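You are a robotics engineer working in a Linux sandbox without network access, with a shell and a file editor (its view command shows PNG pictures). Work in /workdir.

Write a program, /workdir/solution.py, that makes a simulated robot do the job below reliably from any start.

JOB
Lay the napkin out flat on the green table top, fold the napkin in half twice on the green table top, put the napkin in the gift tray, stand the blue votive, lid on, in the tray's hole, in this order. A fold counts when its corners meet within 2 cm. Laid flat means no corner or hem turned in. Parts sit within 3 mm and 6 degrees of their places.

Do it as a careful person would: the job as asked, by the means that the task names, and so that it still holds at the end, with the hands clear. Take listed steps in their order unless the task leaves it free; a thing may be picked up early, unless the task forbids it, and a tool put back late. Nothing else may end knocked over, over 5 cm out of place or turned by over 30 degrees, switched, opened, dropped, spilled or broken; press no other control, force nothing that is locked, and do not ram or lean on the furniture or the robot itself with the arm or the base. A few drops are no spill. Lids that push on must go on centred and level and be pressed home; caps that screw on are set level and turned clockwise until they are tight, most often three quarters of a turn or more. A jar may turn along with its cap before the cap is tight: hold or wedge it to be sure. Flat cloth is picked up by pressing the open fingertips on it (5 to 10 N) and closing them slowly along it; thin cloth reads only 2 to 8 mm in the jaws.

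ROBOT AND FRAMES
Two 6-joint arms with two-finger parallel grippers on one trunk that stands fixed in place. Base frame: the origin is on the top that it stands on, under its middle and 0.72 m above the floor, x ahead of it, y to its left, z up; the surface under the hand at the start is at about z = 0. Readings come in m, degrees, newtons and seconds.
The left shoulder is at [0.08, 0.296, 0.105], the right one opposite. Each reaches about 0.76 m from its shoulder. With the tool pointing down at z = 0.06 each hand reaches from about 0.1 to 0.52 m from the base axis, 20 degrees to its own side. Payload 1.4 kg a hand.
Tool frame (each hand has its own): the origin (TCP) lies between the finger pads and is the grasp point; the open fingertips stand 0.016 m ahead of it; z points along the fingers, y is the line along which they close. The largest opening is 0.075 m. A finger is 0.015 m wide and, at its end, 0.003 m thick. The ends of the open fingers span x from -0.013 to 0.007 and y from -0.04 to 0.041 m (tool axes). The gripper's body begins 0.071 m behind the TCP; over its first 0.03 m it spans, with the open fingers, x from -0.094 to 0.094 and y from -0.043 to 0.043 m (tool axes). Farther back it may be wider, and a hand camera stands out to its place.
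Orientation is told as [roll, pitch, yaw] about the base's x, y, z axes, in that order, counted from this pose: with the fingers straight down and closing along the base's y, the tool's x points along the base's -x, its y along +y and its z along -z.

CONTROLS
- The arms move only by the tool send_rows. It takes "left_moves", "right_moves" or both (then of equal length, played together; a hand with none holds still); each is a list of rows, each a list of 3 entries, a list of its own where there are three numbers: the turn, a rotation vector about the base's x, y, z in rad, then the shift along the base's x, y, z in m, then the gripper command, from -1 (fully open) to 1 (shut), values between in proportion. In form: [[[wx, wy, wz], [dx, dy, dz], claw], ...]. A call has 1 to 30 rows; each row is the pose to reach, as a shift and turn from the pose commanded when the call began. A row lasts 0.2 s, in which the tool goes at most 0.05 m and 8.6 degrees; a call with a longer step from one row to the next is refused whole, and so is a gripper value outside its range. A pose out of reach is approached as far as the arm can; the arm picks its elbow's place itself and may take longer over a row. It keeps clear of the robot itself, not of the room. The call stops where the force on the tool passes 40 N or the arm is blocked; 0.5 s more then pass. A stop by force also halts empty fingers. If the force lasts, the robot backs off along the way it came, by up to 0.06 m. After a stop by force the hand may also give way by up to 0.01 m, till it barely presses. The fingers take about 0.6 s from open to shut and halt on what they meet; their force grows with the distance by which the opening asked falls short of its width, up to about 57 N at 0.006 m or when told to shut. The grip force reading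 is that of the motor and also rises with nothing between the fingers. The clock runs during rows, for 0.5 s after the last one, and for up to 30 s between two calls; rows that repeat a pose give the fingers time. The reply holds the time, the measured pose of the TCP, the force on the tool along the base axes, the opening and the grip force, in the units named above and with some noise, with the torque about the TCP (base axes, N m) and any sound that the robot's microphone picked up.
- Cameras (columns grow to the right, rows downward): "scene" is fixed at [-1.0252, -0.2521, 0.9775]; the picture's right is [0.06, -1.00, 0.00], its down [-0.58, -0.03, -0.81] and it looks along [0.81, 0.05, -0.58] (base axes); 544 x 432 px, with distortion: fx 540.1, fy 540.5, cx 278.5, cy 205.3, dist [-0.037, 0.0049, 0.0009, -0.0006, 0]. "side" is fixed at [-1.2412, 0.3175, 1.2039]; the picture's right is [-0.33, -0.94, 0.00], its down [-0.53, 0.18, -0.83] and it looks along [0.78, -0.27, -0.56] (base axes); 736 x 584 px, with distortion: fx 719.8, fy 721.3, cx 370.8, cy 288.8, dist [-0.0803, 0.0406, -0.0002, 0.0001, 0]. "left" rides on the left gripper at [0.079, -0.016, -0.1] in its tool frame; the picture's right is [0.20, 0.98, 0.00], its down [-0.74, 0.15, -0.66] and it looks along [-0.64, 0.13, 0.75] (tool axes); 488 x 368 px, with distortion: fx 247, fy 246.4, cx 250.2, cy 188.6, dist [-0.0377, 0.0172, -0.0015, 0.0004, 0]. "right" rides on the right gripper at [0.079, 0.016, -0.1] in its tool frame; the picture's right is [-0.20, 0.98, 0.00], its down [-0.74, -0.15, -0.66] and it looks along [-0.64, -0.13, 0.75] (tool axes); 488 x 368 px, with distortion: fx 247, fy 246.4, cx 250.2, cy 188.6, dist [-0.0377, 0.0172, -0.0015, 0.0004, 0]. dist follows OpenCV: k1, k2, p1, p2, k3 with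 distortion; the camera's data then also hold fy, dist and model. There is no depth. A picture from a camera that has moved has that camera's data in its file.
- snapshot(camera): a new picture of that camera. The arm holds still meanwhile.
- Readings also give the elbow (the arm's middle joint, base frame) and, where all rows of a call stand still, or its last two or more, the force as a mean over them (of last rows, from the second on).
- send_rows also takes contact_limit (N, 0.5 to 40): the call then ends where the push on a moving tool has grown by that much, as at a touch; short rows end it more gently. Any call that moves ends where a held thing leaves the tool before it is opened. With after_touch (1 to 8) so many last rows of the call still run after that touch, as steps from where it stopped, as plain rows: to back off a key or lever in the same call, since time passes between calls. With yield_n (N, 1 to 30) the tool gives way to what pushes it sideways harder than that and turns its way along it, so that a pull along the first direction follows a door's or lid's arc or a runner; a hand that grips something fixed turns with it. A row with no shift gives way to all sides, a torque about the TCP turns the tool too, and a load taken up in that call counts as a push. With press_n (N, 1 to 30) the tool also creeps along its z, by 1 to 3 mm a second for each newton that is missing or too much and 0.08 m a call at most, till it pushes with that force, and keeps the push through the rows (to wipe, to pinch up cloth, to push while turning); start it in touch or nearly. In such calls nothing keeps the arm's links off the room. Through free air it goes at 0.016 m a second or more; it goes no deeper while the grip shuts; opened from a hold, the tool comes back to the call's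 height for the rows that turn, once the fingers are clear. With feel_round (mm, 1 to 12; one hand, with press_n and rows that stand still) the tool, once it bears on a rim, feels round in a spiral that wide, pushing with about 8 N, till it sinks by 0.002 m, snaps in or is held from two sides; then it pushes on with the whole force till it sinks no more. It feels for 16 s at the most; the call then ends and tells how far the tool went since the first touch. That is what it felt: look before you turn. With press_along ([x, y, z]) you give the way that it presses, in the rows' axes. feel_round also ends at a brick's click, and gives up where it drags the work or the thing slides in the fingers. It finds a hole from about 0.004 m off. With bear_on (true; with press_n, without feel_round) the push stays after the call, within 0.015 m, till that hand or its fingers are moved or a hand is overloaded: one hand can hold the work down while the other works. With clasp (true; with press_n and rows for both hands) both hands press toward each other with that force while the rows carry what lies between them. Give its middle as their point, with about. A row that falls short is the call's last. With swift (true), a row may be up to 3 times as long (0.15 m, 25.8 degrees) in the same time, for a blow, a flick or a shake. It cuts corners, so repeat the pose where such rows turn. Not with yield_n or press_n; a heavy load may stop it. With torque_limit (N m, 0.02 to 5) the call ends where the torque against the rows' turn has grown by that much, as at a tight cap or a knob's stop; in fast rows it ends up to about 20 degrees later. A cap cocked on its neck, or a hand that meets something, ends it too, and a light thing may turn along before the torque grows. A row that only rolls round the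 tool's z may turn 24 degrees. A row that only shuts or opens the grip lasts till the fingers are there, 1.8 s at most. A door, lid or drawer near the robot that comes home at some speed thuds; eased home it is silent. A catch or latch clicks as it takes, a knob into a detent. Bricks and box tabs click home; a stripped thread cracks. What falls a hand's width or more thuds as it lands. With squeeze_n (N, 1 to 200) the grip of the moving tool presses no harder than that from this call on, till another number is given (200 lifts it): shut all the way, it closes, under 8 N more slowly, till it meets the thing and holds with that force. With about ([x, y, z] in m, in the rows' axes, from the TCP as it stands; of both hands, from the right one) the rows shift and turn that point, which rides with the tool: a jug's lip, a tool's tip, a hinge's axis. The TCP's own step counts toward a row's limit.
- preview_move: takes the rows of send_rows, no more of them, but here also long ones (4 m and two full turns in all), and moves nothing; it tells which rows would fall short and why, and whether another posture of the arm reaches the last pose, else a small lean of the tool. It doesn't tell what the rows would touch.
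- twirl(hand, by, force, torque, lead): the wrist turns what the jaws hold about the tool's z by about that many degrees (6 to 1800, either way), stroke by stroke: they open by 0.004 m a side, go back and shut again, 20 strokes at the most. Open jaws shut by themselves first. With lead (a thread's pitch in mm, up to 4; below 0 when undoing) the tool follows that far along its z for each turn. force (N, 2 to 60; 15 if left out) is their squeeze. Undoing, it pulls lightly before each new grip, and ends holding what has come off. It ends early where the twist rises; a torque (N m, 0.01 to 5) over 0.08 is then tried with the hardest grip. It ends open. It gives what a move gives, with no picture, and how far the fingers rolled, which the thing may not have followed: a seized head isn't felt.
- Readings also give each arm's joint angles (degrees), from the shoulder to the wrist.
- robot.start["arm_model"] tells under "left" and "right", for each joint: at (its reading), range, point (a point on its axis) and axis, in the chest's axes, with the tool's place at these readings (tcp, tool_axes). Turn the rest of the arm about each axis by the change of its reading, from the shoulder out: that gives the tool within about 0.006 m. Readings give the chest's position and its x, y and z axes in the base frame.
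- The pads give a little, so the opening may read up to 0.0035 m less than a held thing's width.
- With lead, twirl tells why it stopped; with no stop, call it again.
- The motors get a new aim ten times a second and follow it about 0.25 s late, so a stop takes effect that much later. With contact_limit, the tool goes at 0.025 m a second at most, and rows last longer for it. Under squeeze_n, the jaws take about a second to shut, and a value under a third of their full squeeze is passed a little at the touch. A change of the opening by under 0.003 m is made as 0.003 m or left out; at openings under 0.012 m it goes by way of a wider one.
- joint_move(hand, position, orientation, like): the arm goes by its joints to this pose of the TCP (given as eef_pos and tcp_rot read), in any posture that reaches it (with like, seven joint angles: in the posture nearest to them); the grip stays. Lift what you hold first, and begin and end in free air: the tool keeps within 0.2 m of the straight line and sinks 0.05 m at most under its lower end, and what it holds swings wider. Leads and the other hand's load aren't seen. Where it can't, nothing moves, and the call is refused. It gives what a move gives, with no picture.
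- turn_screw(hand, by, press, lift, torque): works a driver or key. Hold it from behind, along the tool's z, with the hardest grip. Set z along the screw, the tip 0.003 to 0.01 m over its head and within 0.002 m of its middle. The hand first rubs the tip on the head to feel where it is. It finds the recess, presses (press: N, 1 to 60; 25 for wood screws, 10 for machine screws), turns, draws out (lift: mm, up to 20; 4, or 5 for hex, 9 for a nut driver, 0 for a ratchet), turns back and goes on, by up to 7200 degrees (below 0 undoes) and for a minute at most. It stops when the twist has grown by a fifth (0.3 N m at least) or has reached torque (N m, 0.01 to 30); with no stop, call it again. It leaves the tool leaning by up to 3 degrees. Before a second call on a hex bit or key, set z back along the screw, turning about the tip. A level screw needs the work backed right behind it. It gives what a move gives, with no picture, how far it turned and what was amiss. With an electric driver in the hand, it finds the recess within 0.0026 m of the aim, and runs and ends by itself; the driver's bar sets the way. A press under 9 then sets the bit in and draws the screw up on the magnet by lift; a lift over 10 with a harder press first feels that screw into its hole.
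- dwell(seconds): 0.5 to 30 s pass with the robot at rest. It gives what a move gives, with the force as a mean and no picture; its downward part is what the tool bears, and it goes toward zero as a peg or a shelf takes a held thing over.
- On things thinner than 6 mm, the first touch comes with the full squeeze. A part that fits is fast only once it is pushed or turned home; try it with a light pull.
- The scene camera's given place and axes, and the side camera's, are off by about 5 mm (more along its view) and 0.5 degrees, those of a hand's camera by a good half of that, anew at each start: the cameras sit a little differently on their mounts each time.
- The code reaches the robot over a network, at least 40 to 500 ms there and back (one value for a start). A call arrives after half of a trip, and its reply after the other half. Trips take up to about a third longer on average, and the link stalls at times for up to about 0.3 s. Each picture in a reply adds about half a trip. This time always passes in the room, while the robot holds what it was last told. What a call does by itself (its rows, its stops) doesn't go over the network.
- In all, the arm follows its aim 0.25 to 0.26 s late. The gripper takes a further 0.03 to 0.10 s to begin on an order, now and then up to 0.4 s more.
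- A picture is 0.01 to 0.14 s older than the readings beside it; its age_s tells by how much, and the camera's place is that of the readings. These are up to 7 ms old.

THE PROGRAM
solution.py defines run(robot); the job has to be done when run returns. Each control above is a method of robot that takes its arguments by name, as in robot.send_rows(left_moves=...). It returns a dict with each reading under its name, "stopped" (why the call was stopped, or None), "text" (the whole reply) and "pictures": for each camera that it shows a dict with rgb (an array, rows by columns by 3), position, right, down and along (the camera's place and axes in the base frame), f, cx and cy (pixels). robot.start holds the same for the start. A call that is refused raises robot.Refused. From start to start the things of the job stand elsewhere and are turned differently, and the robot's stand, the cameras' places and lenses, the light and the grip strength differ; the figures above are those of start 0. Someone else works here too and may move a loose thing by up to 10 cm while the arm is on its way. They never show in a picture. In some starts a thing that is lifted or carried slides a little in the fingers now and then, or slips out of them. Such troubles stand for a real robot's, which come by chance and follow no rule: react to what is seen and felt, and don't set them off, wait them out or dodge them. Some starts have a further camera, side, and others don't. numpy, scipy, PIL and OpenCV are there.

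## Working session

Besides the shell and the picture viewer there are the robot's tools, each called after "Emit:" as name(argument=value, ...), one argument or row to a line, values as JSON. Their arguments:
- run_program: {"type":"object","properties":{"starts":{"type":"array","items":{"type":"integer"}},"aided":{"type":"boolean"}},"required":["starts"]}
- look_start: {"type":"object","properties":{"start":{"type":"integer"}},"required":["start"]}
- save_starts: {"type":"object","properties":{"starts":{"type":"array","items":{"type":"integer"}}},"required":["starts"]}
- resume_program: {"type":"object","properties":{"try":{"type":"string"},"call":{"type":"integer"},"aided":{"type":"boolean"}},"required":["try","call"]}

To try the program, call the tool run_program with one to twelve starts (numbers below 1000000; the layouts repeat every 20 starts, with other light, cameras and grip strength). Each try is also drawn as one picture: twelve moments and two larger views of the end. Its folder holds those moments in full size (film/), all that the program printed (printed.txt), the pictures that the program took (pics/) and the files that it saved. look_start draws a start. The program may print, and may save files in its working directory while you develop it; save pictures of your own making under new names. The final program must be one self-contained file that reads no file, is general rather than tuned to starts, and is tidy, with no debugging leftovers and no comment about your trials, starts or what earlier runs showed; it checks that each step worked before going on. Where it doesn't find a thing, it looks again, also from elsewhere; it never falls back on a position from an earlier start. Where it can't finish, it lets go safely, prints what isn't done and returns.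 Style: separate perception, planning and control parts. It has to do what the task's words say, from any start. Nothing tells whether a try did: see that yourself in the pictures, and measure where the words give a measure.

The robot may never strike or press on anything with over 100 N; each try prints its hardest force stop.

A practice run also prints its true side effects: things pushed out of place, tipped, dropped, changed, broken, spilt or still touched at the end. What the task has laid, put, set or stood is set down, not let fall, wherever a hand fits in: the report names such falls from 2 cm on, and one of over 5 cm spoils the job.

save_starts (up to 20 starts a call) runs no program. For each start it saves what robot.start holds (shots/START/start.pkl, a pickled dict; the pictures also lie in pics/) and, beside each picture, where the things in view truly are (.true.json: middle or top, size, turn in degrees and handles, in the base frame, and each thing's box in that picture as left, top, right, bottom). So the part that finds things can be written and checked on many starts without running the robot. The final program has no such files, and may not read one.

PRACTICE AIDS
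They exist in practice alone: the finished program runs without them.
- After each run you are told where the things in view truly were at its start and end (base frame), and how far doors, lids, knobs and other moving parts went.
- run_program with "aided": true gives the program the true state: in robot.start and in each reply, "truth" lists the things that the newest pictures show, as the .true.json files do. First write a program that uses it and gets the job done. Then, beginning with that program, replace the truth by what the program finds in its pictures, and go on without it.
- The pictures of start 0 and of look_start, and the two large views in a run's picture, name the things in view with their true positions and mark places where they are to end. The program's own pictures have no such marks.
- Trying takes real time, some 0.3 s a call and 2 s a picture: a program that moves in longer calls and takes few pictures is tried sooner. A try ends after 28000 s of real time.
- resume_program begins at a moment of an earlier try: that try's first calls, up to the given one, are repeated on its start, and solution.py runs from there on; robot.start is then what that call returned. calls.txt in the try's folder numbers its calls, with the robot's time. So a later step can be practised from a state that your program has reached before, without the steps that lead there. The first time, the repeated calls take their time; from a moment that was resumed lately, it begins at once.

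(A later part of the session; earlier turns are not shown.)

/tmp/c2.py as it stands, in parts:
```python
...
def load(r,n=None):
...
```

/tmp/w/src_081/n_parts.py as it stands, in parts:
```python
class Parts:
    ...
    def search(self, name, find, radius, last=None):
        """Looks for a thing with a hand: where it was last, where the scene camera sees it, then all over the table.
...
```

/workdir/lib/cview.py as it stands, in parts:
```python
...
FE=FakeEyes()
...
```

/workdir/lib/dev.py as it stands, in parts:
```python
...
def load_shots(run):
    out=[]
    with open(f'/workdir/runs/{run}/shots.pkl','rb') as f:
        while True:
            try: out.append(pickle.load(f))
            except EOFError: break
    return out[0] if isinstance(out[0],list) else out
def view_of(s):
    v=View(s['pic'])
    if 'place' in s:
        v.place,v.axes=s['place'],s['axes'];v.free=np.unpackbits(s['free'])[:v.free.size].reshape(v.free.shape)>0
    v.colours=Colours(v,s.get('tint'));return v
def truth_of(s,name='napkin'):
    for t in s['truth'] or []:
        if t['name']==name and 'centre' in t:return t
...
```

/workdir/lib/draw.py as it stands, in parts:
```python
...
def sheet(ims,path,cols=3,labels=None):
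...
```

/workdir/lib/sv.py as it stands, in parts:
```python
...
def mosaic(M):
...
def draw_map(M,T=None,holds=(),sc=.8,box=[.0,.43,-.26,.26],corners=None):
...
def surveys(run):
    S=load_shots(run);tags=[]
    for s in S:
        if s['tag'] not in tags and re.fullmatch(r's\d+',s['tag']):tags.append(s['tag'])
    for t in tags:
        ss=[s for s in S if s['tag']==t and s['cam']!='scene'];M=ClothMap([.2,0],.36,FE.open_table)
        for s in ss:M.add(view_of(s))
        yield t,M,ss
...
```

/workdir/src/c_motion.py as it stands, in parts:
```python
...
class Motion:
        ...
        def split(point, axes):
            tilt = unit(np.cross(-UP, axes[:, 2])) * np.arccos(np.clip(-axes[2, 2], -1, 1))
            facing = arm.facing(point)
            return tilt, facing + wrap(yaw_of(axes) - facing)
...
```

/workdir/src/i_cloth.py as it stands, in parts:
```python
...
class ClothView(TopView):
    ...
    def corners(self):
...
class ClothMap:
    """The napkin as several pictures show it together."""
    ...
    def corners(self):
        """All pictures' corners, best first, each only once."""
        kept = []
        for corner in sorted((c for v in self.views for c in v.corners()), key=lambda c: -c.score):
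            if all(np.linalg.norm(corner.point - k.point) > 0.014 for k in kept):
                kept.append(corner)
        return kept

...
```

View /workdir/view/a.png

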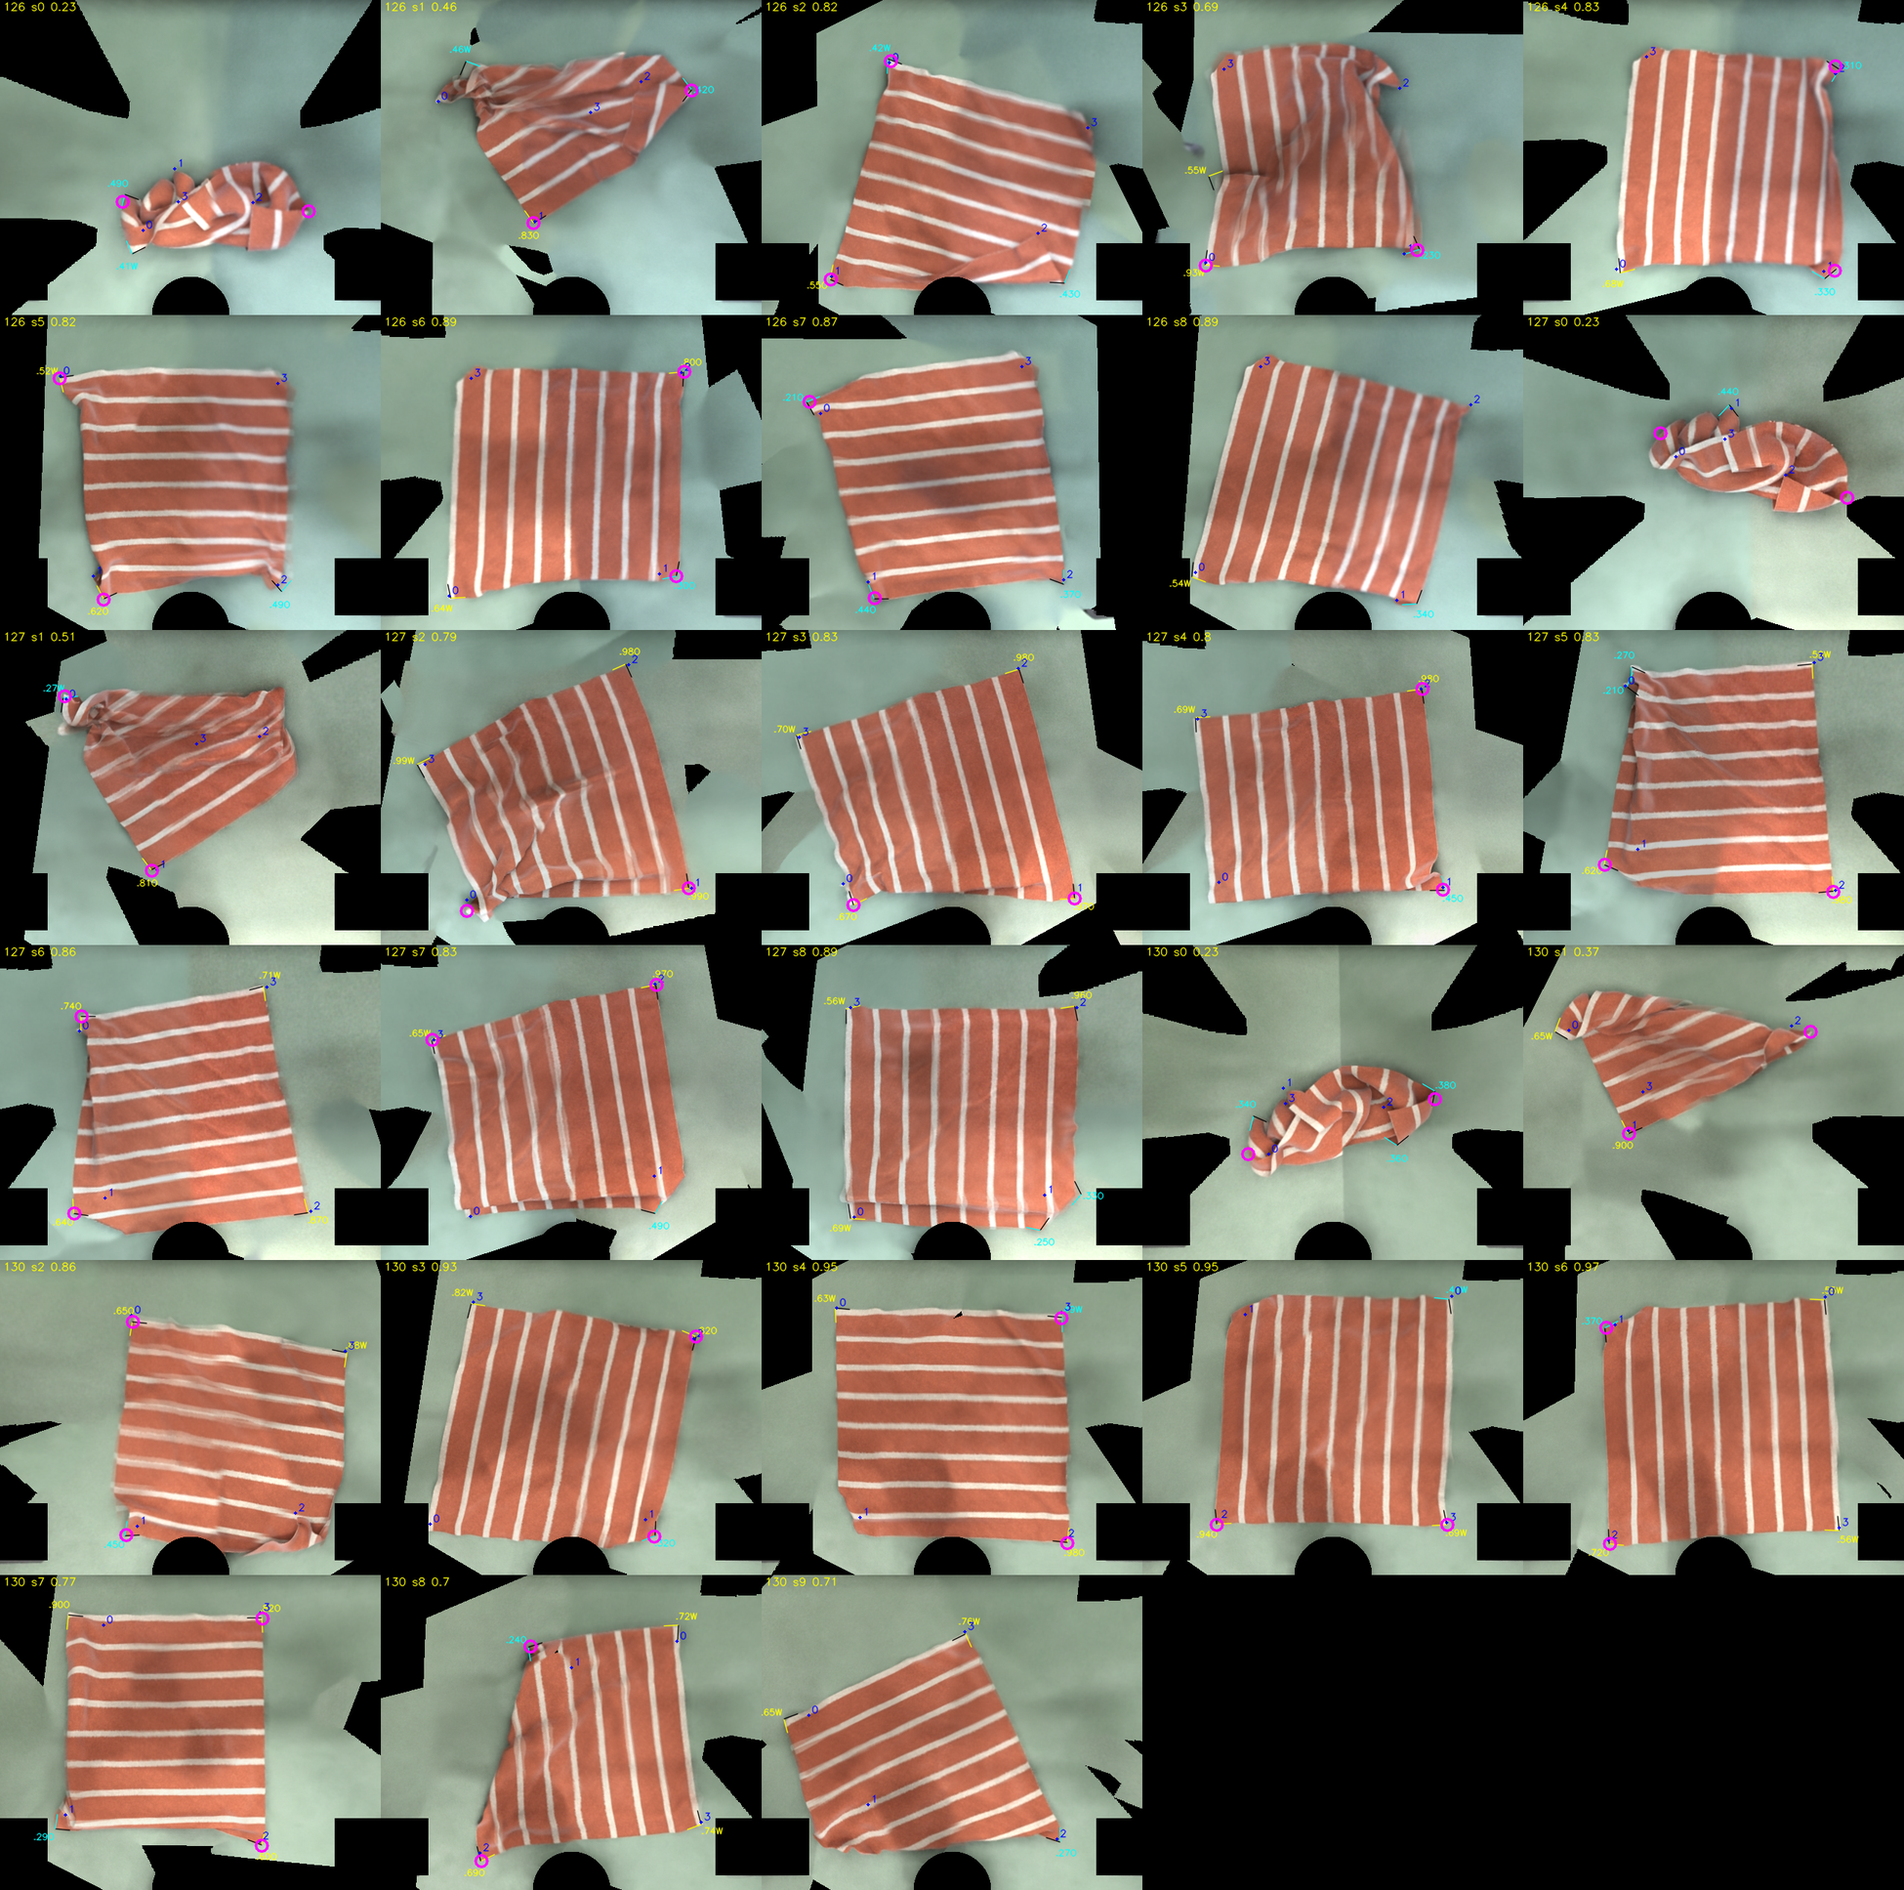

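```bash
mkdir -p /tmp/w && cd /workdir; cat > /tmp/w/tucks.py <<'EOF'
import sys,re,glob;sys.path.insert(0,'/workdir/lib')
from sv import *
out={}
for d in sorted(glob.glob('/workdir/runs/08[13]_start*')):
    run=d.split('/')[-1];txt=open(d+'/log.txt').read().split('SURVEY ')[1:];B={b.split()[0]:b for b in txt};rows=[]
    for t,M,ss in surveys(run):
        T=truth_of(ss[-1])
        if not T or t not in B:continue
        Q=np.array(T['own_corners']);g=M.views[0];D=cv2.distanceTransform(ndimage.binary_fill_holes(M.cloth).astype(np.uint8),cv2.DIST_L2,5)
        ins=g.at(D,Q[:,:2]);cs=M.corners()
        sc=[max([c.score for c in cs if np.linalg.norm(c.point-q[:2])<.009],default=0) for q in Q]
        rows.append(dict(t=t,Q=Q,ins=ins,sc=sc,open=T['lies_open'],txt=B[t],mos=mosaic(M),origin=g.origin))
    out[run]=rows
pickle.dump(out,open('/tmp/w/tucks.pkl','wb'))
EOF
time python /tmp/w/tucks.py; cat > /tmp/w/tucks2.py <<'EOF'
import pickle,re,numpy as np
out=pickle.load(open('/tmp/w/tucks.pkl','rb'))
for run,rows in out.items():
    for a,b in zip(rows,rows[1:]):
        m=re.search(r'SPREAD (\w\w).*?trail (-?\d) cost ([\d.]+) (\[\[.*?\]\]) askew (\[.*?\])',a['txt'])
        if not m or 'FAILED' in a['txt'] or a['open']<.6:continue
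        H=np.array(eval(m[4]))/1000;ask=eval(m[5]);tr=int(m[2]);P={}
        for p in re.finditer(r'pinch (\w) .*?lean (-?\d+) yaw (-?\d+) tip (\[.*?\]) ([\d.]+)',a['txt']):P[p[1]]=(int(p[2]),int(p[3]),float(p[5]))
        s=''
        for k in range(4):
            d=np.linalg.norm(H-a['Q'][k,:2],axis=1);i=d.argmin();h='lr'[::tr][i]
            role=f"{h}{P[h][0]:+3d}/{ask[i]:+3d}/{P[h][2]*1e4:2.0f}{'E' if 'EMPTY '+h in a['txt'] else ' '}" if d.min()<.07 else ' '*12
            s+=f" | {role} {a['ins'][k]:2.0f}({a['sc'][k]:.1f})>{b['ins'][k]:2.0f}({b['sc'][k]:.1f})"
        print(run[-3:],a['t'],m[1],f"{tr:+d} {a['open']:.2f}>{b['open']:.2f}",s.replace('(0.','(.'))
EOF
python /tmp/w/tucks2.py
```

```text
120 s9 CC +1 0.89>0.93  |               1(.4)> 0(.7) | l +8/ +0/17   4(.7)> 1(1.0) | r -8/ +0/19   3(.3)> 1(.9) |               9(.0)> 9(.0)
120 s10 CC +1 0.93>0.95  | l+24/-15/19   0(.7)> 0(.7) | r-38/+15/17   1(1.0)> 1(1.0) |               1(.9)> 0(.8) |               9(.0)> 8(.0)
120 s11 CC +1 0.95>0.96  | l +8/ +0/17   0(.7)> 0(.9) | r +0/ +0/15   1(1.0)> 6(.9) |               0(.8)> 2(.9) |               8(.0)> 4(.0)
121 s2 CC +1 0.92>0.89  | l+16/-30/20   0(.7)> 0(.0) | r-31/+15/14   0(1.0)> 9(.0) |               9(.0)> 0(.7) |               0(.7)> 0(.7)
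123 s3 CC -1 0.90>0.92  | l-24/ +0/18   0(.6)> 0(.5) |               0(.7)> 0(.7) |               0(.0)> 4(.0) | r-31/ +0/16   0(.8)> 0(.5)
123 s4 CC +1 0.92>0.93  |               0(.5)> 0(.5) | l +8/ +0/20   0(.7)> 0(.9) | r +0/ +0/16   4(.0)> 2(.7) |               0(.5)> 0(.5)
123 s5 CC +1 0.93>0.95  | l +8/-30/14   0(.5)> 1(.5) | r-24/+15/16   0(.9)> 1(.9) |               2(.7)> 1(.9) |               0(.5)> 0(.7)
125 s2 CC +1 0.95>0.87  |               0(.6)> 0(.5) |               1(.0)> 0(.8) | l-45/-15/ 7   0(.9)> 8(.0) | r+31/+15/17   0(.6)> 0(.6)
125 s4 CC +1 0.87>0.92  |               0(.6)> 0(.9) |               0(.7)>36(.0) | l-24/ +0/17  19(.0)>13(.0) | r-45/-60/17   0(.5)> 0(.6)
125 s5 CC +1 0.92>0.89  | r +8/+30/19   0(.9)> 0(.5) |              36(.0)> 7(.0) |              13(.0)> 7(.0) | l-24/-30/16   0(.6)> 0(.5)
125 s6 CC +1 0.89>0.90  |               0(.5)> 0(.4) |               7(.0)> 9(.0) | l+31/-15/22   7(.0)> 3(.3) | r-38/ +0/18   0(.5)> 0(.9)
125 s7 CC +1 0.90>0.92  | r-38/-30/17E  0(.4)>22(.0) |               9(.0)> 9(.0) |               3(.3)> 0(.8) | l-16/-15/16   0(.9)> 0(.5)
125 s8 CC +1 0.92>0.86  | l -8/ +0/24  22(.0)>28(.0) | r-24/-15/17   9(.0)>11(.0) |               0(.8)> 0(.3) |               0(.5)> 2(.0)
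125 s9 CC +1 0.86>0.90  |              28(.0)>15(.0) | l-31/-15/18  11(.0)> 9(.0) | r+16/+15/18   0(.3)> 0(1.0) |               2(.0)> 0(.3)
125 s11 CC +1 0.91>0.94  | r+31/+30/17   0(.6)> 0(.8) |               3(.0)> 4(.0) |               0(.3)> 0(.4) | l-31/ +0/17   0(.1)> 1(.0)
126 s2 CC +1 0.82>0.69  | l+16/-15/18   1(.4)> 0(.9) | r-45/+30/14   2(.5)> 0(.0) |              56(.0)> 0(.1) |               5(.0)>10(.0)
126 s3 CC +1 0.69>0.83  | l+16/-15/16   0(.9)> 0(.7) | r-16/ +0/10   0(.0)>10(.0) |               0(.1)> 4(.3) |              10(.0)> 7(.0)
126 s4 CC +1 0.83>0.82  |               0(.7)> 0(.5) | l-38/-15/22  10(.0)> 0(.1) | r+16/+15/19   4(.3)> 1(.0) |               7(.0)> 9(.0)
126 s5 CC +1 0.82>0.89  | l-38/+15/16   0(.5)> 0(.6) | r-16/ +0/16   0(.1)>11(.0) |               1(.0)> 0(.8) |               9(.0)>11(.0)
126 s6 CC +1 0.89>0.87  |               0(.6)> 8(.0) | l-38/ +0/26  11(.0)> 1(.0) | r+24/+30/19   0(.8)> 1(.4) |              11(.0)>11(.0)
126 s7 CC +1 0.87>0.89  | l +8/-30/19   8(.0)> 3(.5) | r-16/ +0/16   1(.0)> 5(.1) |               1(.4)> 0(.1) |              11(.0)>10(.0)
127 s2 CC +1 0.79>0.83  | l +8/ +0/25E  0(.0)> 0(.0) | r +0/ +0/18E  0(1.0)> 2(1.0) |               0(1.0)> 0(1.0) |               5(.0)> 2(.7)
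127 s3 CC +1 0.83>0.80  | l +8/ +0/18   0(.0)>12(.0) | r +8/+15/18   2(1.0)> 3(.5) |               0(1.0)> 0(1.0) |               2(.7)> 1(.7)
127 s4 CC +1 0.80>0.83  |              12(.0)> 0(.2) | l-38/ +0/14   3(.5)>39(.0) | r+16/+15/18   0(1.0)> 0(1.0) |               1(.7)> 0(.6)
127 s5 CC +1 0.83>0.86  |               0(.2)> 0(.0) | l +0/ +0/18  39(.0)>33(.0) | r +0/ +0/14   0(1.0)> 0(.9) |               0(.6)> 0(.7)
127 s6 CC +1 0.86>0.83  | l +8/-15/25   0(.0)> 1(.0) | r-31/ +0/14E 33(.0)>35(.0) |               0(.9)> 0(1.0) |               0(.7)> 1(.6)
127 s7 CC -1 0.83>0.89  |               1(.0)> 3(.7) |              35(.0)>32(.0) | r-38/-15/18   0(1.0)> 0(1.0) | l-24/ +0/14   1(.6)> 0(.6)
130 s2 CC +1 0.86>0.93  | l +8/-15/17E  0(.0)> 3(.0) | r-16/ +0/17  14(.0)>18(.0) |              48(.0)> 4(.8) |               0(.9)> 0(.8)
130 s3 CC +1 0.93>0.95  |               3(.0)> 0(.6) | l-16/ +0/14  18(.0)>10(.0) | r-31/-15/80   4(.8)> 5(1.0) |               0(.8)> 0(.5)
130 s4 CC +1 0.95>0.95  |               0(.6)> 0(.4) |              10(.0)>12(.0) | l-38/-15/19   5(1.0)> 4(.9) | r+24/+30/16E  0(.5)> 0(.7)
130 s5 CC +1 0.95>0.97  |               0(.4)> 0(.5) |              12(.0)> 4(.0) | l +0/ +0/17   4(.9)> 0(.7) | r +0/ +0/17   0(.7)> 1(.6)
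130 s6 CC +1 0.97>0.77  |               0(.5)>12(.0) | l +8/-30/12   4(.0)>10(.0) | r-31/+15/15   0(.7)> 4(.6) |               1(.6)> 0(.8)
130 s7 CC +1 0.77>0.70  |              12(.0)> 3(.0) |              10(.0)>41(.0) | l+16/-45/18   4(.6)> 2(.0) | r+31/+15/16   0(.8)> 1(.7)
130 s8 CC +1 0.70>0.71  |               3(.0)> 6(.0) | l +0/ +0/61  41(.0)>65(.0) | r-31/ +0/12   2(.0)> 4(.3) |               1(.7)> 0(.8)
132 s2 CC +1 0.80>0.86  | l+16/-15/16   0(.5)> 0(.6) | r-38/+30/16E  0(.9)>24(.0) |              54(.0)> 0(1.0) |              17(.0)> 0(.0)
132 s3 CC +1 0.86>0.79  |               0(.6)> 1(.0) | l-31/+15/52  24(.0)> 1(.0) | r+16/+15/16   0(1.0)> 0(.8) |               0(.0)> 0(.5)
132 s4 CC +1 0.79>0.94  |               1(.0)> 0(.0) |               1(.0)> 1(.0) | l-45/ +0/10   0(.8)> 2(.0) | r+24/+15/16E  0(.5)>13(.0)
132 s7 CC +1 0.76>0.68  | r +8/ +0/20   0(.0)> 1(.0) |               5(.7)> 0(.7) |               0(.1)> 0(.1) | l +0/ +0/22  14(.0)> 4(.0)
132 s9 CC +1 0.68>0.80  |               3(.0)>13(.0) |               1(.7)> 7(.0) | l -8/ +0/20   0(.0)> 0(.0) | r-31/+15/18   5(.0)>10(.0)
133 s4 CC +1 0.62>0.89  | l-31/ +0/16   0(.0)> 0(.6) |              11(.0)> 1(.6) |              36(.0)> 0(.6) | r+16/+15/62   0(.6)> 0(.4)
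133 s5 CC +1 0.89>0.93  |               0(.6)> 0(.6) |               1(.6)> 0(.6) | r-38/-30/16   0(.6)> 0(.7) | l-24/ +0/20   0(.4)> 0(.7)
134 s2 CC +1 0.80>0.91  | l-45/+45/18   0(.0)> 1(.1) | r -8/+15/14  19(.0)>13(.0) |              39(.0)> 0(1.0) |               9(.0)>11(.0)
134 s3 CC +1 0.91>0.95  |               1(.1)> 1(.0) | l-38/ +0/18  13(.0)>21(.0) | r+24/+30/14   0(1.0)> 0(1.0) |              11(.0)> 6(.0)
134 s4 CC +1 0.95>0.93  | l-45/+60/14   1(.0)> 2(.8) | r-24/ +0/18  21(.0)>17(.0) |               0(1.0)> 0(1.0) |               6(.0)>12(.0)
134 s6 CC +1 0.93>0.89  |               2(.3)> 3(.5) | l-38/ +0/18E 16(.0)>22(.0) | r+24/+15/18   0(1.0)> 0(.8) |               5(.0)> 5(.0)
134 s8 CC +1 0.88>0.89  | l +8/ +0/18   4(.0)> 3(.7) | r +0/ +0/22  17(.0)>17(.0) |               0(.9)> 0(.9) |              11(.0)>11(.0)
135 s3 CC -1 0.84>0.96  | l-24/ +0/17   0(.4)> 0(.3) |               0(.9)> 1(.9) |              70(.0)> 3(.8) | r -8/ +0/14   6(.0)> 4(.0)
136 s3 Cp +1 0.75>0.79  |               0(.7)>35(.0) |               7(.0)> 4(.8) | l-31/-15/18   3(.9)>20(.0) | r +0/+15/18   0(.1)> 5(.2)
136 s5 CC +1 0.84>0.90  | l-45/+60/18   0(.8)> 0(.0) | r-31/-15/70   1(.4)> 6(.8) |              35(.0)> 0(.9) |               4(.1)> 0(.0)
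136 s6 CC +1 0.90>0.86  | l -8/ +0/42   0(.0)> 4(.0) | r +8/-15/24   6(.8)> 3(.8) |               0(.9)> 0(.7) |               0(.0)>45(.0)
136 s7 CC +1 0.86>0.92  |               4(.0)> 1(.5) | l-38/-15/21E  3(.8)> 2(.8) | r+24/+15/32   0(.7)> 4(.9) |              45(.0)> 4(.0)
137 s2 CC +1 0.63>0.93  |               0(.0)> 0(.1) | l +8/ +0/17   0(.9)> 0(1.0) | r +0/ +0/26   4(.9)> 2(1.0) |              24(.0)> 9(.0)
137 s3 CC +1 0.93>0.94  | l+31/-30/17   0(.1)> 0(.0) | r-38/+15/17   0(1.0)> 2(.9) |               2(1.0)> 2(1.0) |               9(.0)> 2(.0)
real	1m47.878s
user	1m45.334s
sys	0m5.384s
```

```bash
cd /workdir; for s in 133 135 136 137; do echo == $s; sed -n '/^DONE 1/,/^DONE 4/p' runs/083_start$s/log.txt | grep -v "found\|SURVEY" | cut -c1-190; done
```

```text
== 133
DONE 1 t276 #103 0.93 gaps [300, 303] spread 434 [[356, 150, 1], [355, -157, 1], [55, -162, 1], [53, 147, 2]]
FOLD t276 #103
   down l miss [-0.2, -0.1, -2.2] lead [3, -4] tilt 0.3
   down r miss [0.2, -0.1, -1.8] lead [1, 0] tilt 0.1
   pinch l t290 #109 [209, 132] lean -7 yaw -92 tip [208, 131, 3] 0.002 tilt -0.2 OK
   pinch r t290 #109 [200, -134] lean -7 yaw 88 tip [200, -133, 5] 0.002 tilt 0.1 OK
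   ! send_rows 298.3  ["left hand out of reach, approached as far as the arm can: row 1 (row 1: the arm would meet the robot's body; short by 0.004 m and 1.0 degrees)"]
   go: fell short {'l': [116, 141, 12], 'r': [113, -137, 12]}
 fold done True t298 #113
    true [[277, 158, 3], [285, -149, 5], [286, -156, 3], [280, 157, 1]] [307, 7, 313, 4] 314
DONE 2 t308 #118 0.5 gaps [7, 3] spread 314 [[277, 158, 3], [285, -149, 5], [286, -156, 3], [280, 157, 1]]
FOLD t308 #118
   snap r [0.1 6.5]
   down r miss [0.2, 0.4, 0.8] lead [0, 0] tilt 0.0
   pinch r t328 #124 [257, 9] lean -4 yaw 1 tip [258, 9, 4] 0.0082 tilt 0.4 OK
   snap l [-0.  -0.5]
   down l miss [0.9, -0.5, 0.1] lead [2, -1] tilt 1.5
   pinch l t342 #131 [142, 0] lean 0 yaw -179 tip [148, -1, 4] 0.0016 tilt 1.5 OK
 fold done True t351 #135
    true [[288, 23, 5], [281, 26, 2], [276, 44, 1], [291, 18, 1]] [8, 19, 30, 7] 30
DONE 3 t359 #140 0.27 gaps [19, 6] spread 30 [[288, 23, 5], [281, 26, 2], [276, 44, 1], [291, 18, 1]]
   down r miss [-0.8, -0.4, -1.8] lead [1, 0] tilt 0.1
    true [[321, -136, 5], [314, -133, 2], [307, -116, 1], [325, -140, 1]] [8, 18, 30, 7] 30
DELIVER t409 #155
   down r miss [0.4, 0.7, -0.3] lead [1, 0] tilt 0.1
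   pinch r t418 #160 [233, -271] lean 0 yaw -90 tip [254, -265, 2] 0.0035 tilt -1.7 OK
 deliver done True t428 #164
 in tray True t433 #166 57 [[276, -641, 15], [227, -639, 6], [274, -630, 6], [282, -655, 7]]
DONE 4 t433 #166 0.22 gaps [48, 15] spread 57 [[276, -641, 15], [227, -639, 6], [274, -630, 6], [282, -655, 7]]
== 135
DONE 1 t182 #75 0.96 gaps [303, 301] spread 434 [[373, 182, 10], [70, 190, 2], [55, -113, 1], [356, -119, 1]]
FOLD t182 #75
   snap l [ 6.  -0.2]
   snap r [ 7.5 -0.2]
   down l miss [1.2, 0.1, -3.4] lead [-2, 1] tilt 0.2
   down r miss [-0.8, 0.7, -2.6] lead [1, -1] tilt -0.0
   pinch l t195 #81 [221, 168] lean -7 yaw -92 tip [220, 167, 3] 0.0017 tilt -0.1 OK
   pinch r t195 #81 [212, -106] lean -7 yaw 88 tip [210, -103, 3] 0.001 tilt 0.4 OK
 fold done True t204 #85
    true [[287, 158, 8], [286, 146, 1], [265, -169, 2], [281, -146, 1]] [14, 316, 28, 304] 328
DONE 2 t212 #90 0.51 gaps [12, 28] spread 328 [[287, 158, 8], [286, 146, 1], [265, -169, 2], [281, -146, 1]]
FOLD t212 #90
   down r miss [-0.3, 0.8, -2.0] lead [2, -1] tilt 0.1
   pinch r t230 #96 [266, -9] lean -4 yaw -1 tip [267, -8, 3] 0.0024 tilt 0.1 OK
   down l miss [0.9, 0.2, -1.8] lead [-1, 1] tilt 0.8
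   pinch l t242 #102 [148, -6] lean 0 yaw 179 tip [152, -6, 3] 0.002 tilt 0.8 OK
 fold done True t251 #106
    true [[284, 35, 5], [275, 26, 1], [253, 44, 1], [280, -2, 6]] [13, 28, 54, 37] 53
DONE 3 t259 #111 0.27 gaps [28, 37] spread 53 [[284, 35, 5], [275, 26, 1], [253, 44, 1], [280, -2, 6]]
   down r miss [0.4, -0.8, 1.3] lead [1, -3] tilt -0.2
    true [[326, -122, 5], [318, -131, 1], [294, -115, 1], [325, -158, 6]] [13, 29, 53, 36] 53
DELIVER t308 #127
   down r miss [0.2, 0.5, 1.5] lead [1, -1] tilt 0.1
   pinch r t316 #132 [234, -272] lean 0 yaw -86 tip [254, -266, 2] 0.0031 tilt -1.7 OK
 deliver done True t326 #136
 in tray True t330 #138 71 [[276, -630, 13], [275, -646, 9], [262, -633, 7], [205, -638, 6]]
DONE 4 t330 #138 0.2 gaps [16, 57] spread 71 [[276, -630, 13], [275, -646, 9], [262, -633, 7], [205, -638, 6]]
== 136
DONE 1 t376 #148 0.92 gaps [294, 296] spread 437 [[367, 162, 13], [69, 128, 7], [78, -166, 1], [375, -134, 2]]
FOLD t376 #148
   snap l [0.5 0. ]
   snap r [-0.  0.]
   down l miss [-0.3, 0.0, -2.7] lead [0, 0] tilt -0.3
   down r miss [-0.4, 0.4, -1.1] lead [2, -1] tilt 0.5
   pinch l t388 #154 [223, 133] lean -7 yaw -88 tip [222, 132, 3] 0.0018 tilt -0.5 OK
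   pinch r t388 #154 [233, -141] lean -7 yaw 92 tip [233, -139, 3] 0.0018 tilt 0.1 OK
 fold done True t397 #158
    true [[270, 162, 21], [280, 154, 3], [285, -154, 3], [272, -138, 6]] [22, 308, 21, 300] 316
DONE 2 t406 #163 0.49 gaps [13, 21] spread 316 [[270, 162, 21], [280, 154, 3], [285, -154, 3], [272, -138, 6]]
FOLD t406 #163
   down r miss [-0.8, 0.2, -1.0] lead [2, -2] tilt -0.0
   pinch r t426 #169 [257, 3] lean -4 yaw 1 tip [257, 3, 3] 0.0024 tilt 0.0 OK
   down l miss [0.9, 0.6, -1.4] lead [0, -1] tilt 0.4
   pinch l t438 #175 [142, 1] lean 0 yaw -179 tip [147, -1, 4] 0.0021 tilt 0.6 OK
 fold done True t448 #179
    true [[275, 28, 18], [266, 42, 5], [258, 50, 1], [261, 32, 1]] [21, 12, 18, 22] 28
DONE 3 t451 #182 0.27 gaps [11, 15] spread 28 [[275, 28, 18], [266, 42, 5], [258, 50, 1], [261, 32, 1]]
   down r miss [-0.1, -0.3, 2.5] lead [0, 1] tilt 0.1
    true [[306, -123, 18], [295, -110, 6], [286, -101, 1], [292, -120, 2]] [21, 14, 20, 21] 30
DELIVER t502 #198
   down r miss [0.4, -0.4, -0.0] lead [0, 0] tilt -0.1
   pinch r t510 #203 [231, -272] lean 0 yaw -83 tip [251, -265, 2] 0.0042 tilt -1.7 OK
 deliver done True t520 #207
 in tray True t524 #209 43 [[296, -668, 22], [293, -656, 12], [290, -641, 6], [260, -644, 6]]
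DONE 4 t524 #209 0.22 gaps [12, 30] spread 43 [[296, -668, 22], [293, -656, 12], [290, -641, 6], [260, -644, 6]]
== 137
DONE 1 t185 #69 0.94 gaps [301, 300] spread 438 [[74, 160, 1], [80, -146, 7], [381, -153, 1], [374, 148, 25]]
FOLD t185 #69
   down l miss [0.1, -0.3, 0.0] lead [2, 1] tilt 0.1
   down r miss [-0.0, 1.1, -2.6] lead [0, 0] tilt -0.0
   pinch l t198 #75 [228, 135] lean -7 yaw -89 tip [231, 133, 2] 0.0023 tilt 0.4 OK
   pinch r t198 #75 [235, -130] lean -7 yaw 91 tip [234, -129, 2] 0.0017 tilt 0.3 OK
 fold done True t207 #79
    true [[269, 166, 4], [275, -148, 1], [274, -155, 3], [270, 146, 28]] [314, 7, 302, 31] 321
DONE 2 t218 #84 0.49 gaps [7, 20] spread 321 [[269, 166, 4], [275, -148, 1], [274, -155, 3], [270, 146, 28]]
FOLD t218 #84
   snap r [-0.  -2.5]
   down r miss [0.2, 0.6, -2.0] lead [0, 0] tilt 0.0
   pinch r t232 #90 [254, 2] lean -4 yaw 0 tip [254, 5, 1] 0.0023 tilt 0.5 OK
   snap l [-0.  -8.5]
   down l miss [-0.3, -0.0, -2.4] lead [1, 1] tilt -0.2
   pinch l t245 #96 [138, -4] lean 0 yaw -180 tip [142, -6, 3] 0.0017 tilt 0.4 OK
 fold done True t254 #100
    true [[279, 41, 7], [269, 46, 5], [284, 27, 1], [276, 14, 31]] [11, 25, 34, 36] 33
DONE 3 t257 #103 0.27 gaps [11, 15] spread 33 [[279, 41, 7], [269, 46, 5], [284, 27, 1], [276, 14, 31]]
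   down r miss [-0.0, -0.9, -3.8] lead [0, -1] tilt 0.1
    true [[308, -114, 8], [297, -111, 5], [315, -126, 1], [310, -141, 31]] [12, 24, 34, 36] 33
DELIVER t308 #118
   down r miss [0.7, -0.1, -2.0] lead [1, 0] tilt -0.1
   pinch r t316 #123 [234, -270] lean 0 yaw -88 tip [254, -265, 1] 0.0033 tilt -1.9 OK
 deliver done True t326 #127
 in tray True t331 #129 79 [[300, -647, 10], [291, -653, 6], [233, -627, 7], [302, -666, 11]]
DONE 4 t331 #129 0.21 gaps [64, 19] spread 79 [[300, -647, 10], [291, -653, 6], [233, -627, 7], [302, -666, 11]]
```

```bash
cd /workdir; cat > /tmp/w/lastn.py <<'EOF'
import sys,re;sys.path.insert(0,'/workdir/lib')
from sv import *
ims=[];lab=[]
for n,first in ((133,6),(135,4),(136,8),(137,4)):
    S=load_shots(f'083_start{n}')
    for k in range(first,first+4):
        ss=[s for s in S if s['tag']==f's{k}' and s['cam']!='scene']
        T=truth_of(ss[-1]);c=np.array(T['own_corners'])[:,:2].mean(0) if k==first else np.array(T['centre'][:2])
        M=ClothMap(c,.26,FE.open_table)
        for s in ss:M.add(view_of(s))
        c=M.points[:,:2].mean(0);r=.18 if k<first+2 else .12
        ims.append(cv2.resize(draw_map(M,T,(),.24/r*1.0,[c[0]-r,c[0]+r,c[1]-r,c[1]+r],[]),(480,480)));lab.append(f"{n} s{k} {T['lies_open']}")
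sheet(ims,'/workdir/view/a.png',4,lab)
EOF
python /tmp/w/lastn.py
```

```text
(no output)
```

View /workdir/view/a.png

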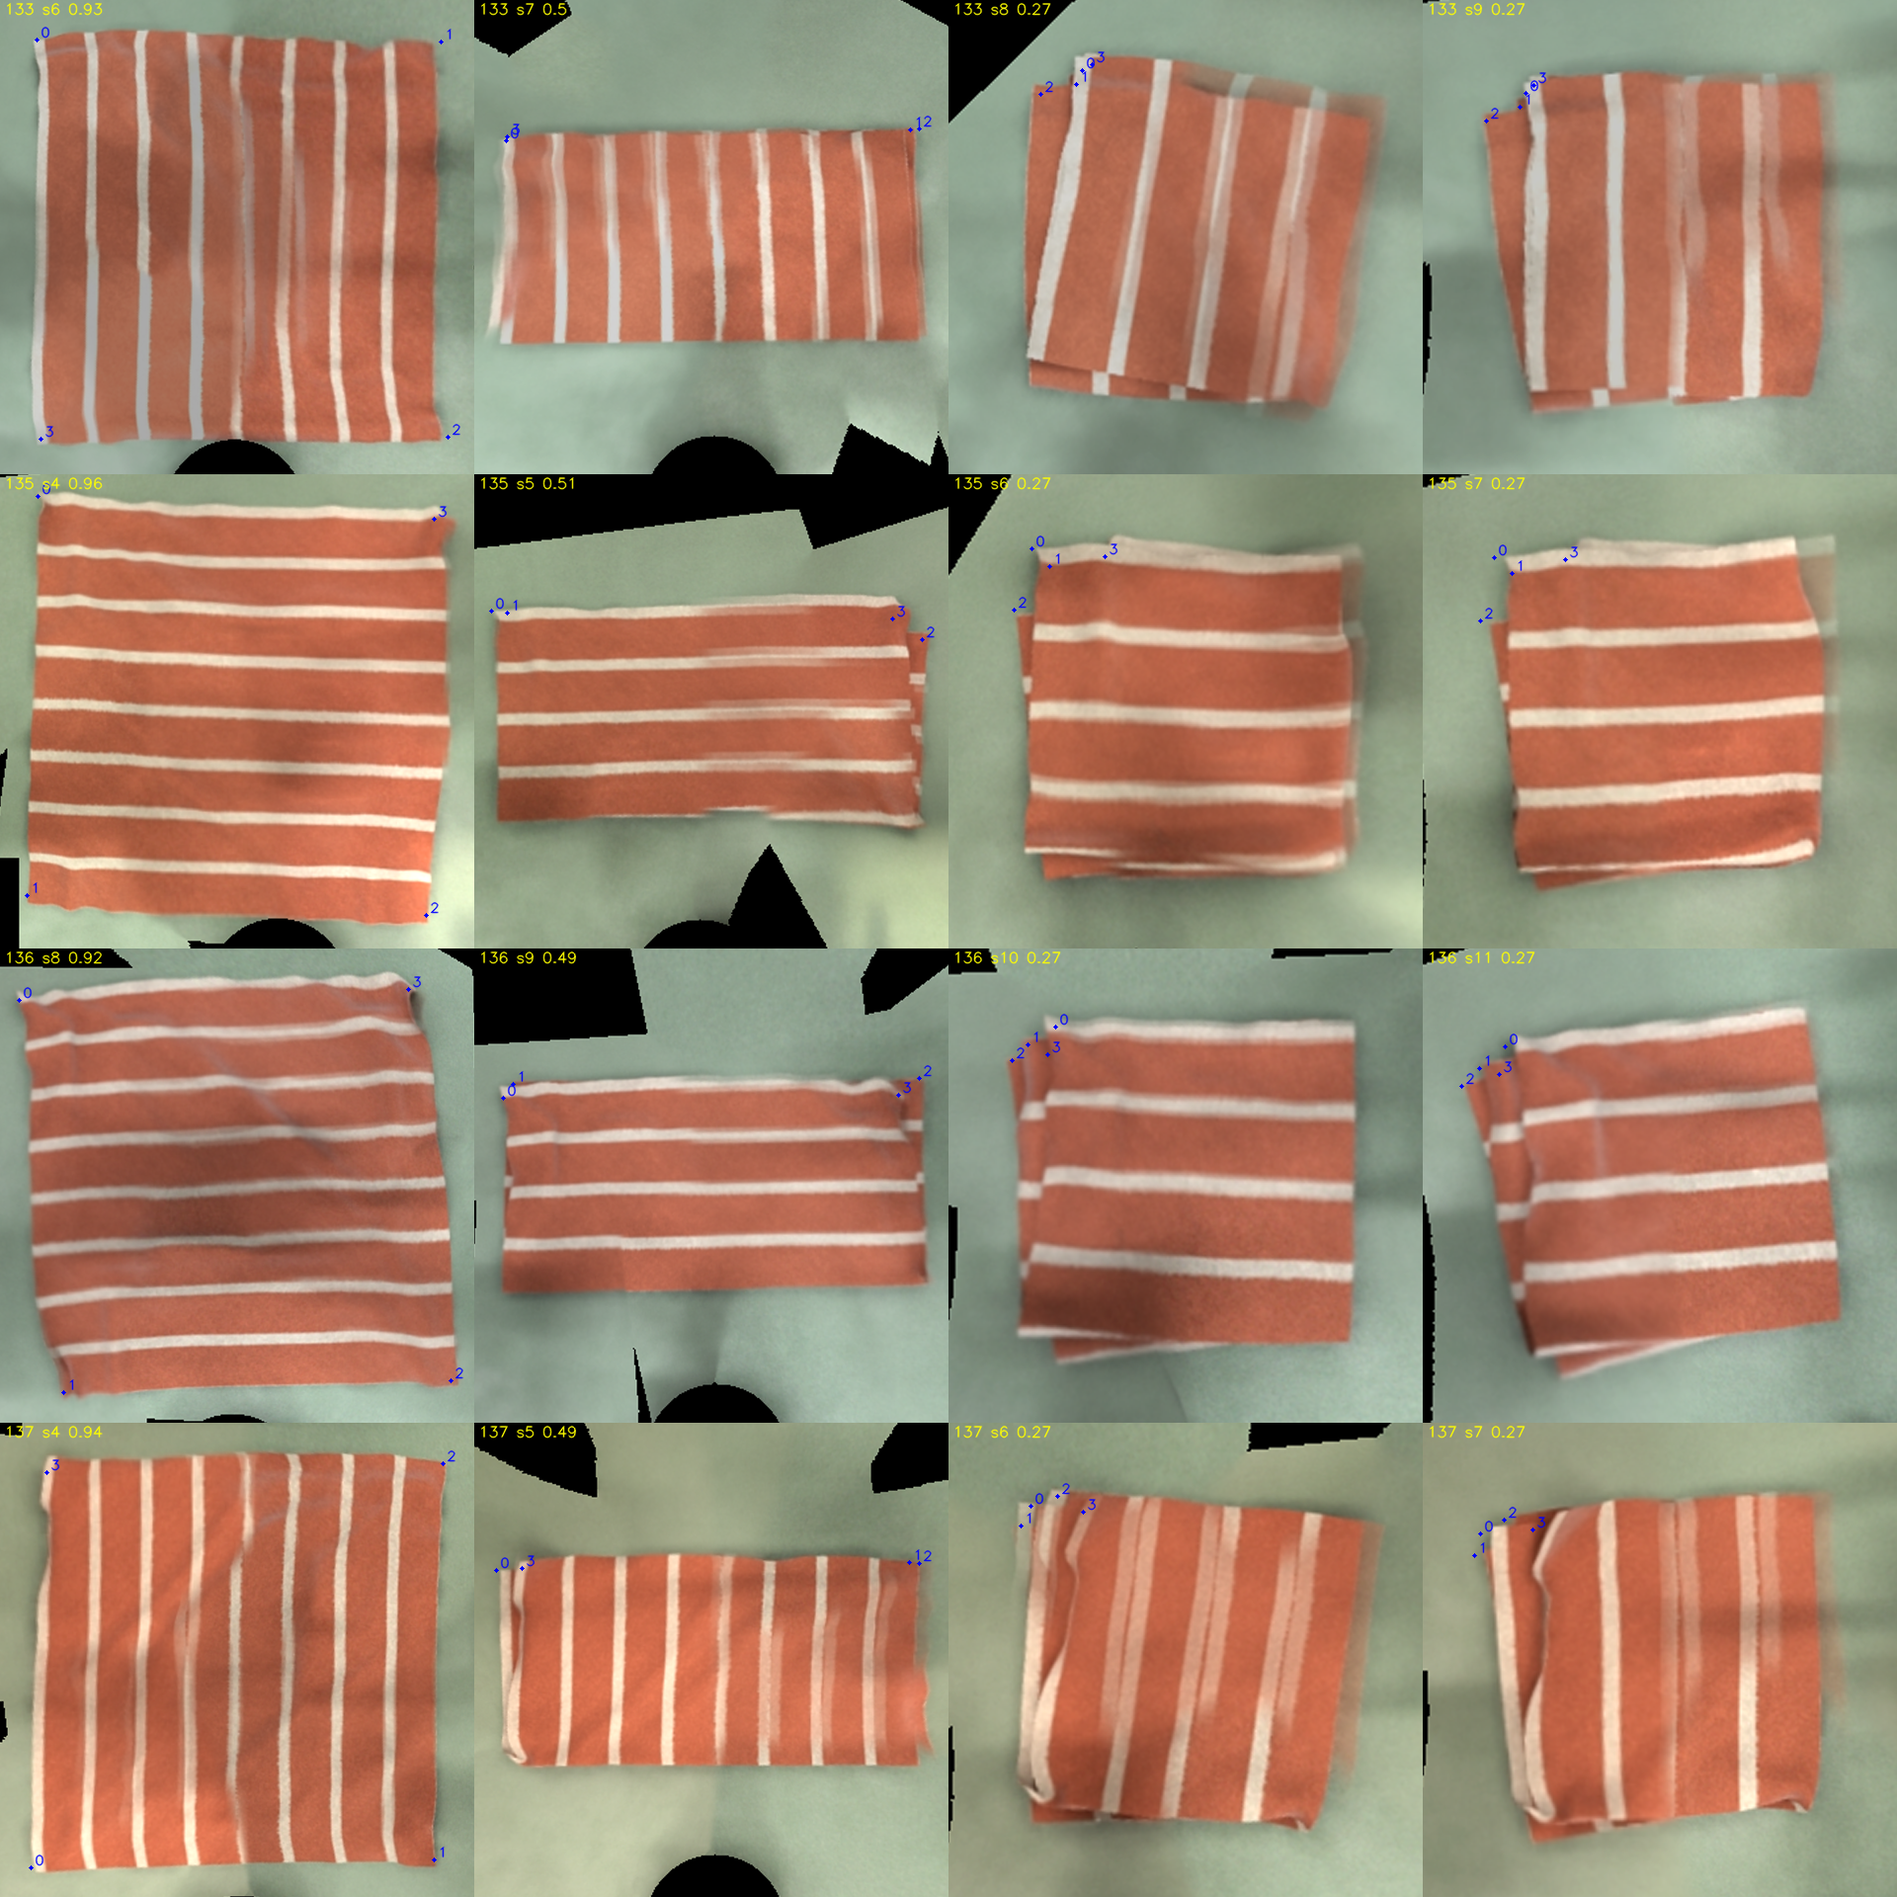

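```bash
cd /workdir; cat > /tmp/w/tray.py <<'EOF'
import sys,re;sys.path.insert(0,'/workdir/lib')
from cview import *
ims=[];lab=[]
for n in (133,135,136,137):
    S=load_shots(f'083_start{n}');tags=[(i,s['tag'],s['cam']) for i,s in enumerate(S)]
    idx=[i for i,t,c in tags if t=='findt'];print(n,idx,[(i,t) for i,t,c in tags[idx[0]:idx[0]+14]])
    last=max(i for i,t,c in tags if re.fullmatch(r's\d+',t))
    for i in range(last+1,last+5):
        s=S[i];im=np.ascontiguousarray(s['rgb'][::-1,::-1]);T=truth_of(s);ims.append(im);lab.append(f"{n} {i} {s['tag']}")
        if T:print('  ',i,(1000*np.array(T['own_corners'])).round().astype(int).tolist())
sheet(ims,'/workdir/view/a.png',4,lab)
EOF
python /tmp/w/tray.py
```

```text
133 [48, 49, 50, 55, 65] [(48, 'findt'), (49, 'findt'), (50, 'findt'), (51, 's9'), (52, 's9'), (53, 'close'), (54, 'close'), (55, 'findt'), (56, 'findv'), (57, 'findv'), (58, 'findl'), (59, 'findl'), (60, 'take'), (61, 'take')]Traceback (most recent call last):
  File "/tmp/w/tray.py", line 9, in <module>
    s=S[i];im=np.ascontiguousarray(s['rgb'][::-1,::-1]);T=truth_of(s);ims.append(im);lab.append(f"{n} {i} {s['tag']}")
                                   ~^^^^^^^
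KeyError: 'rgb'
```

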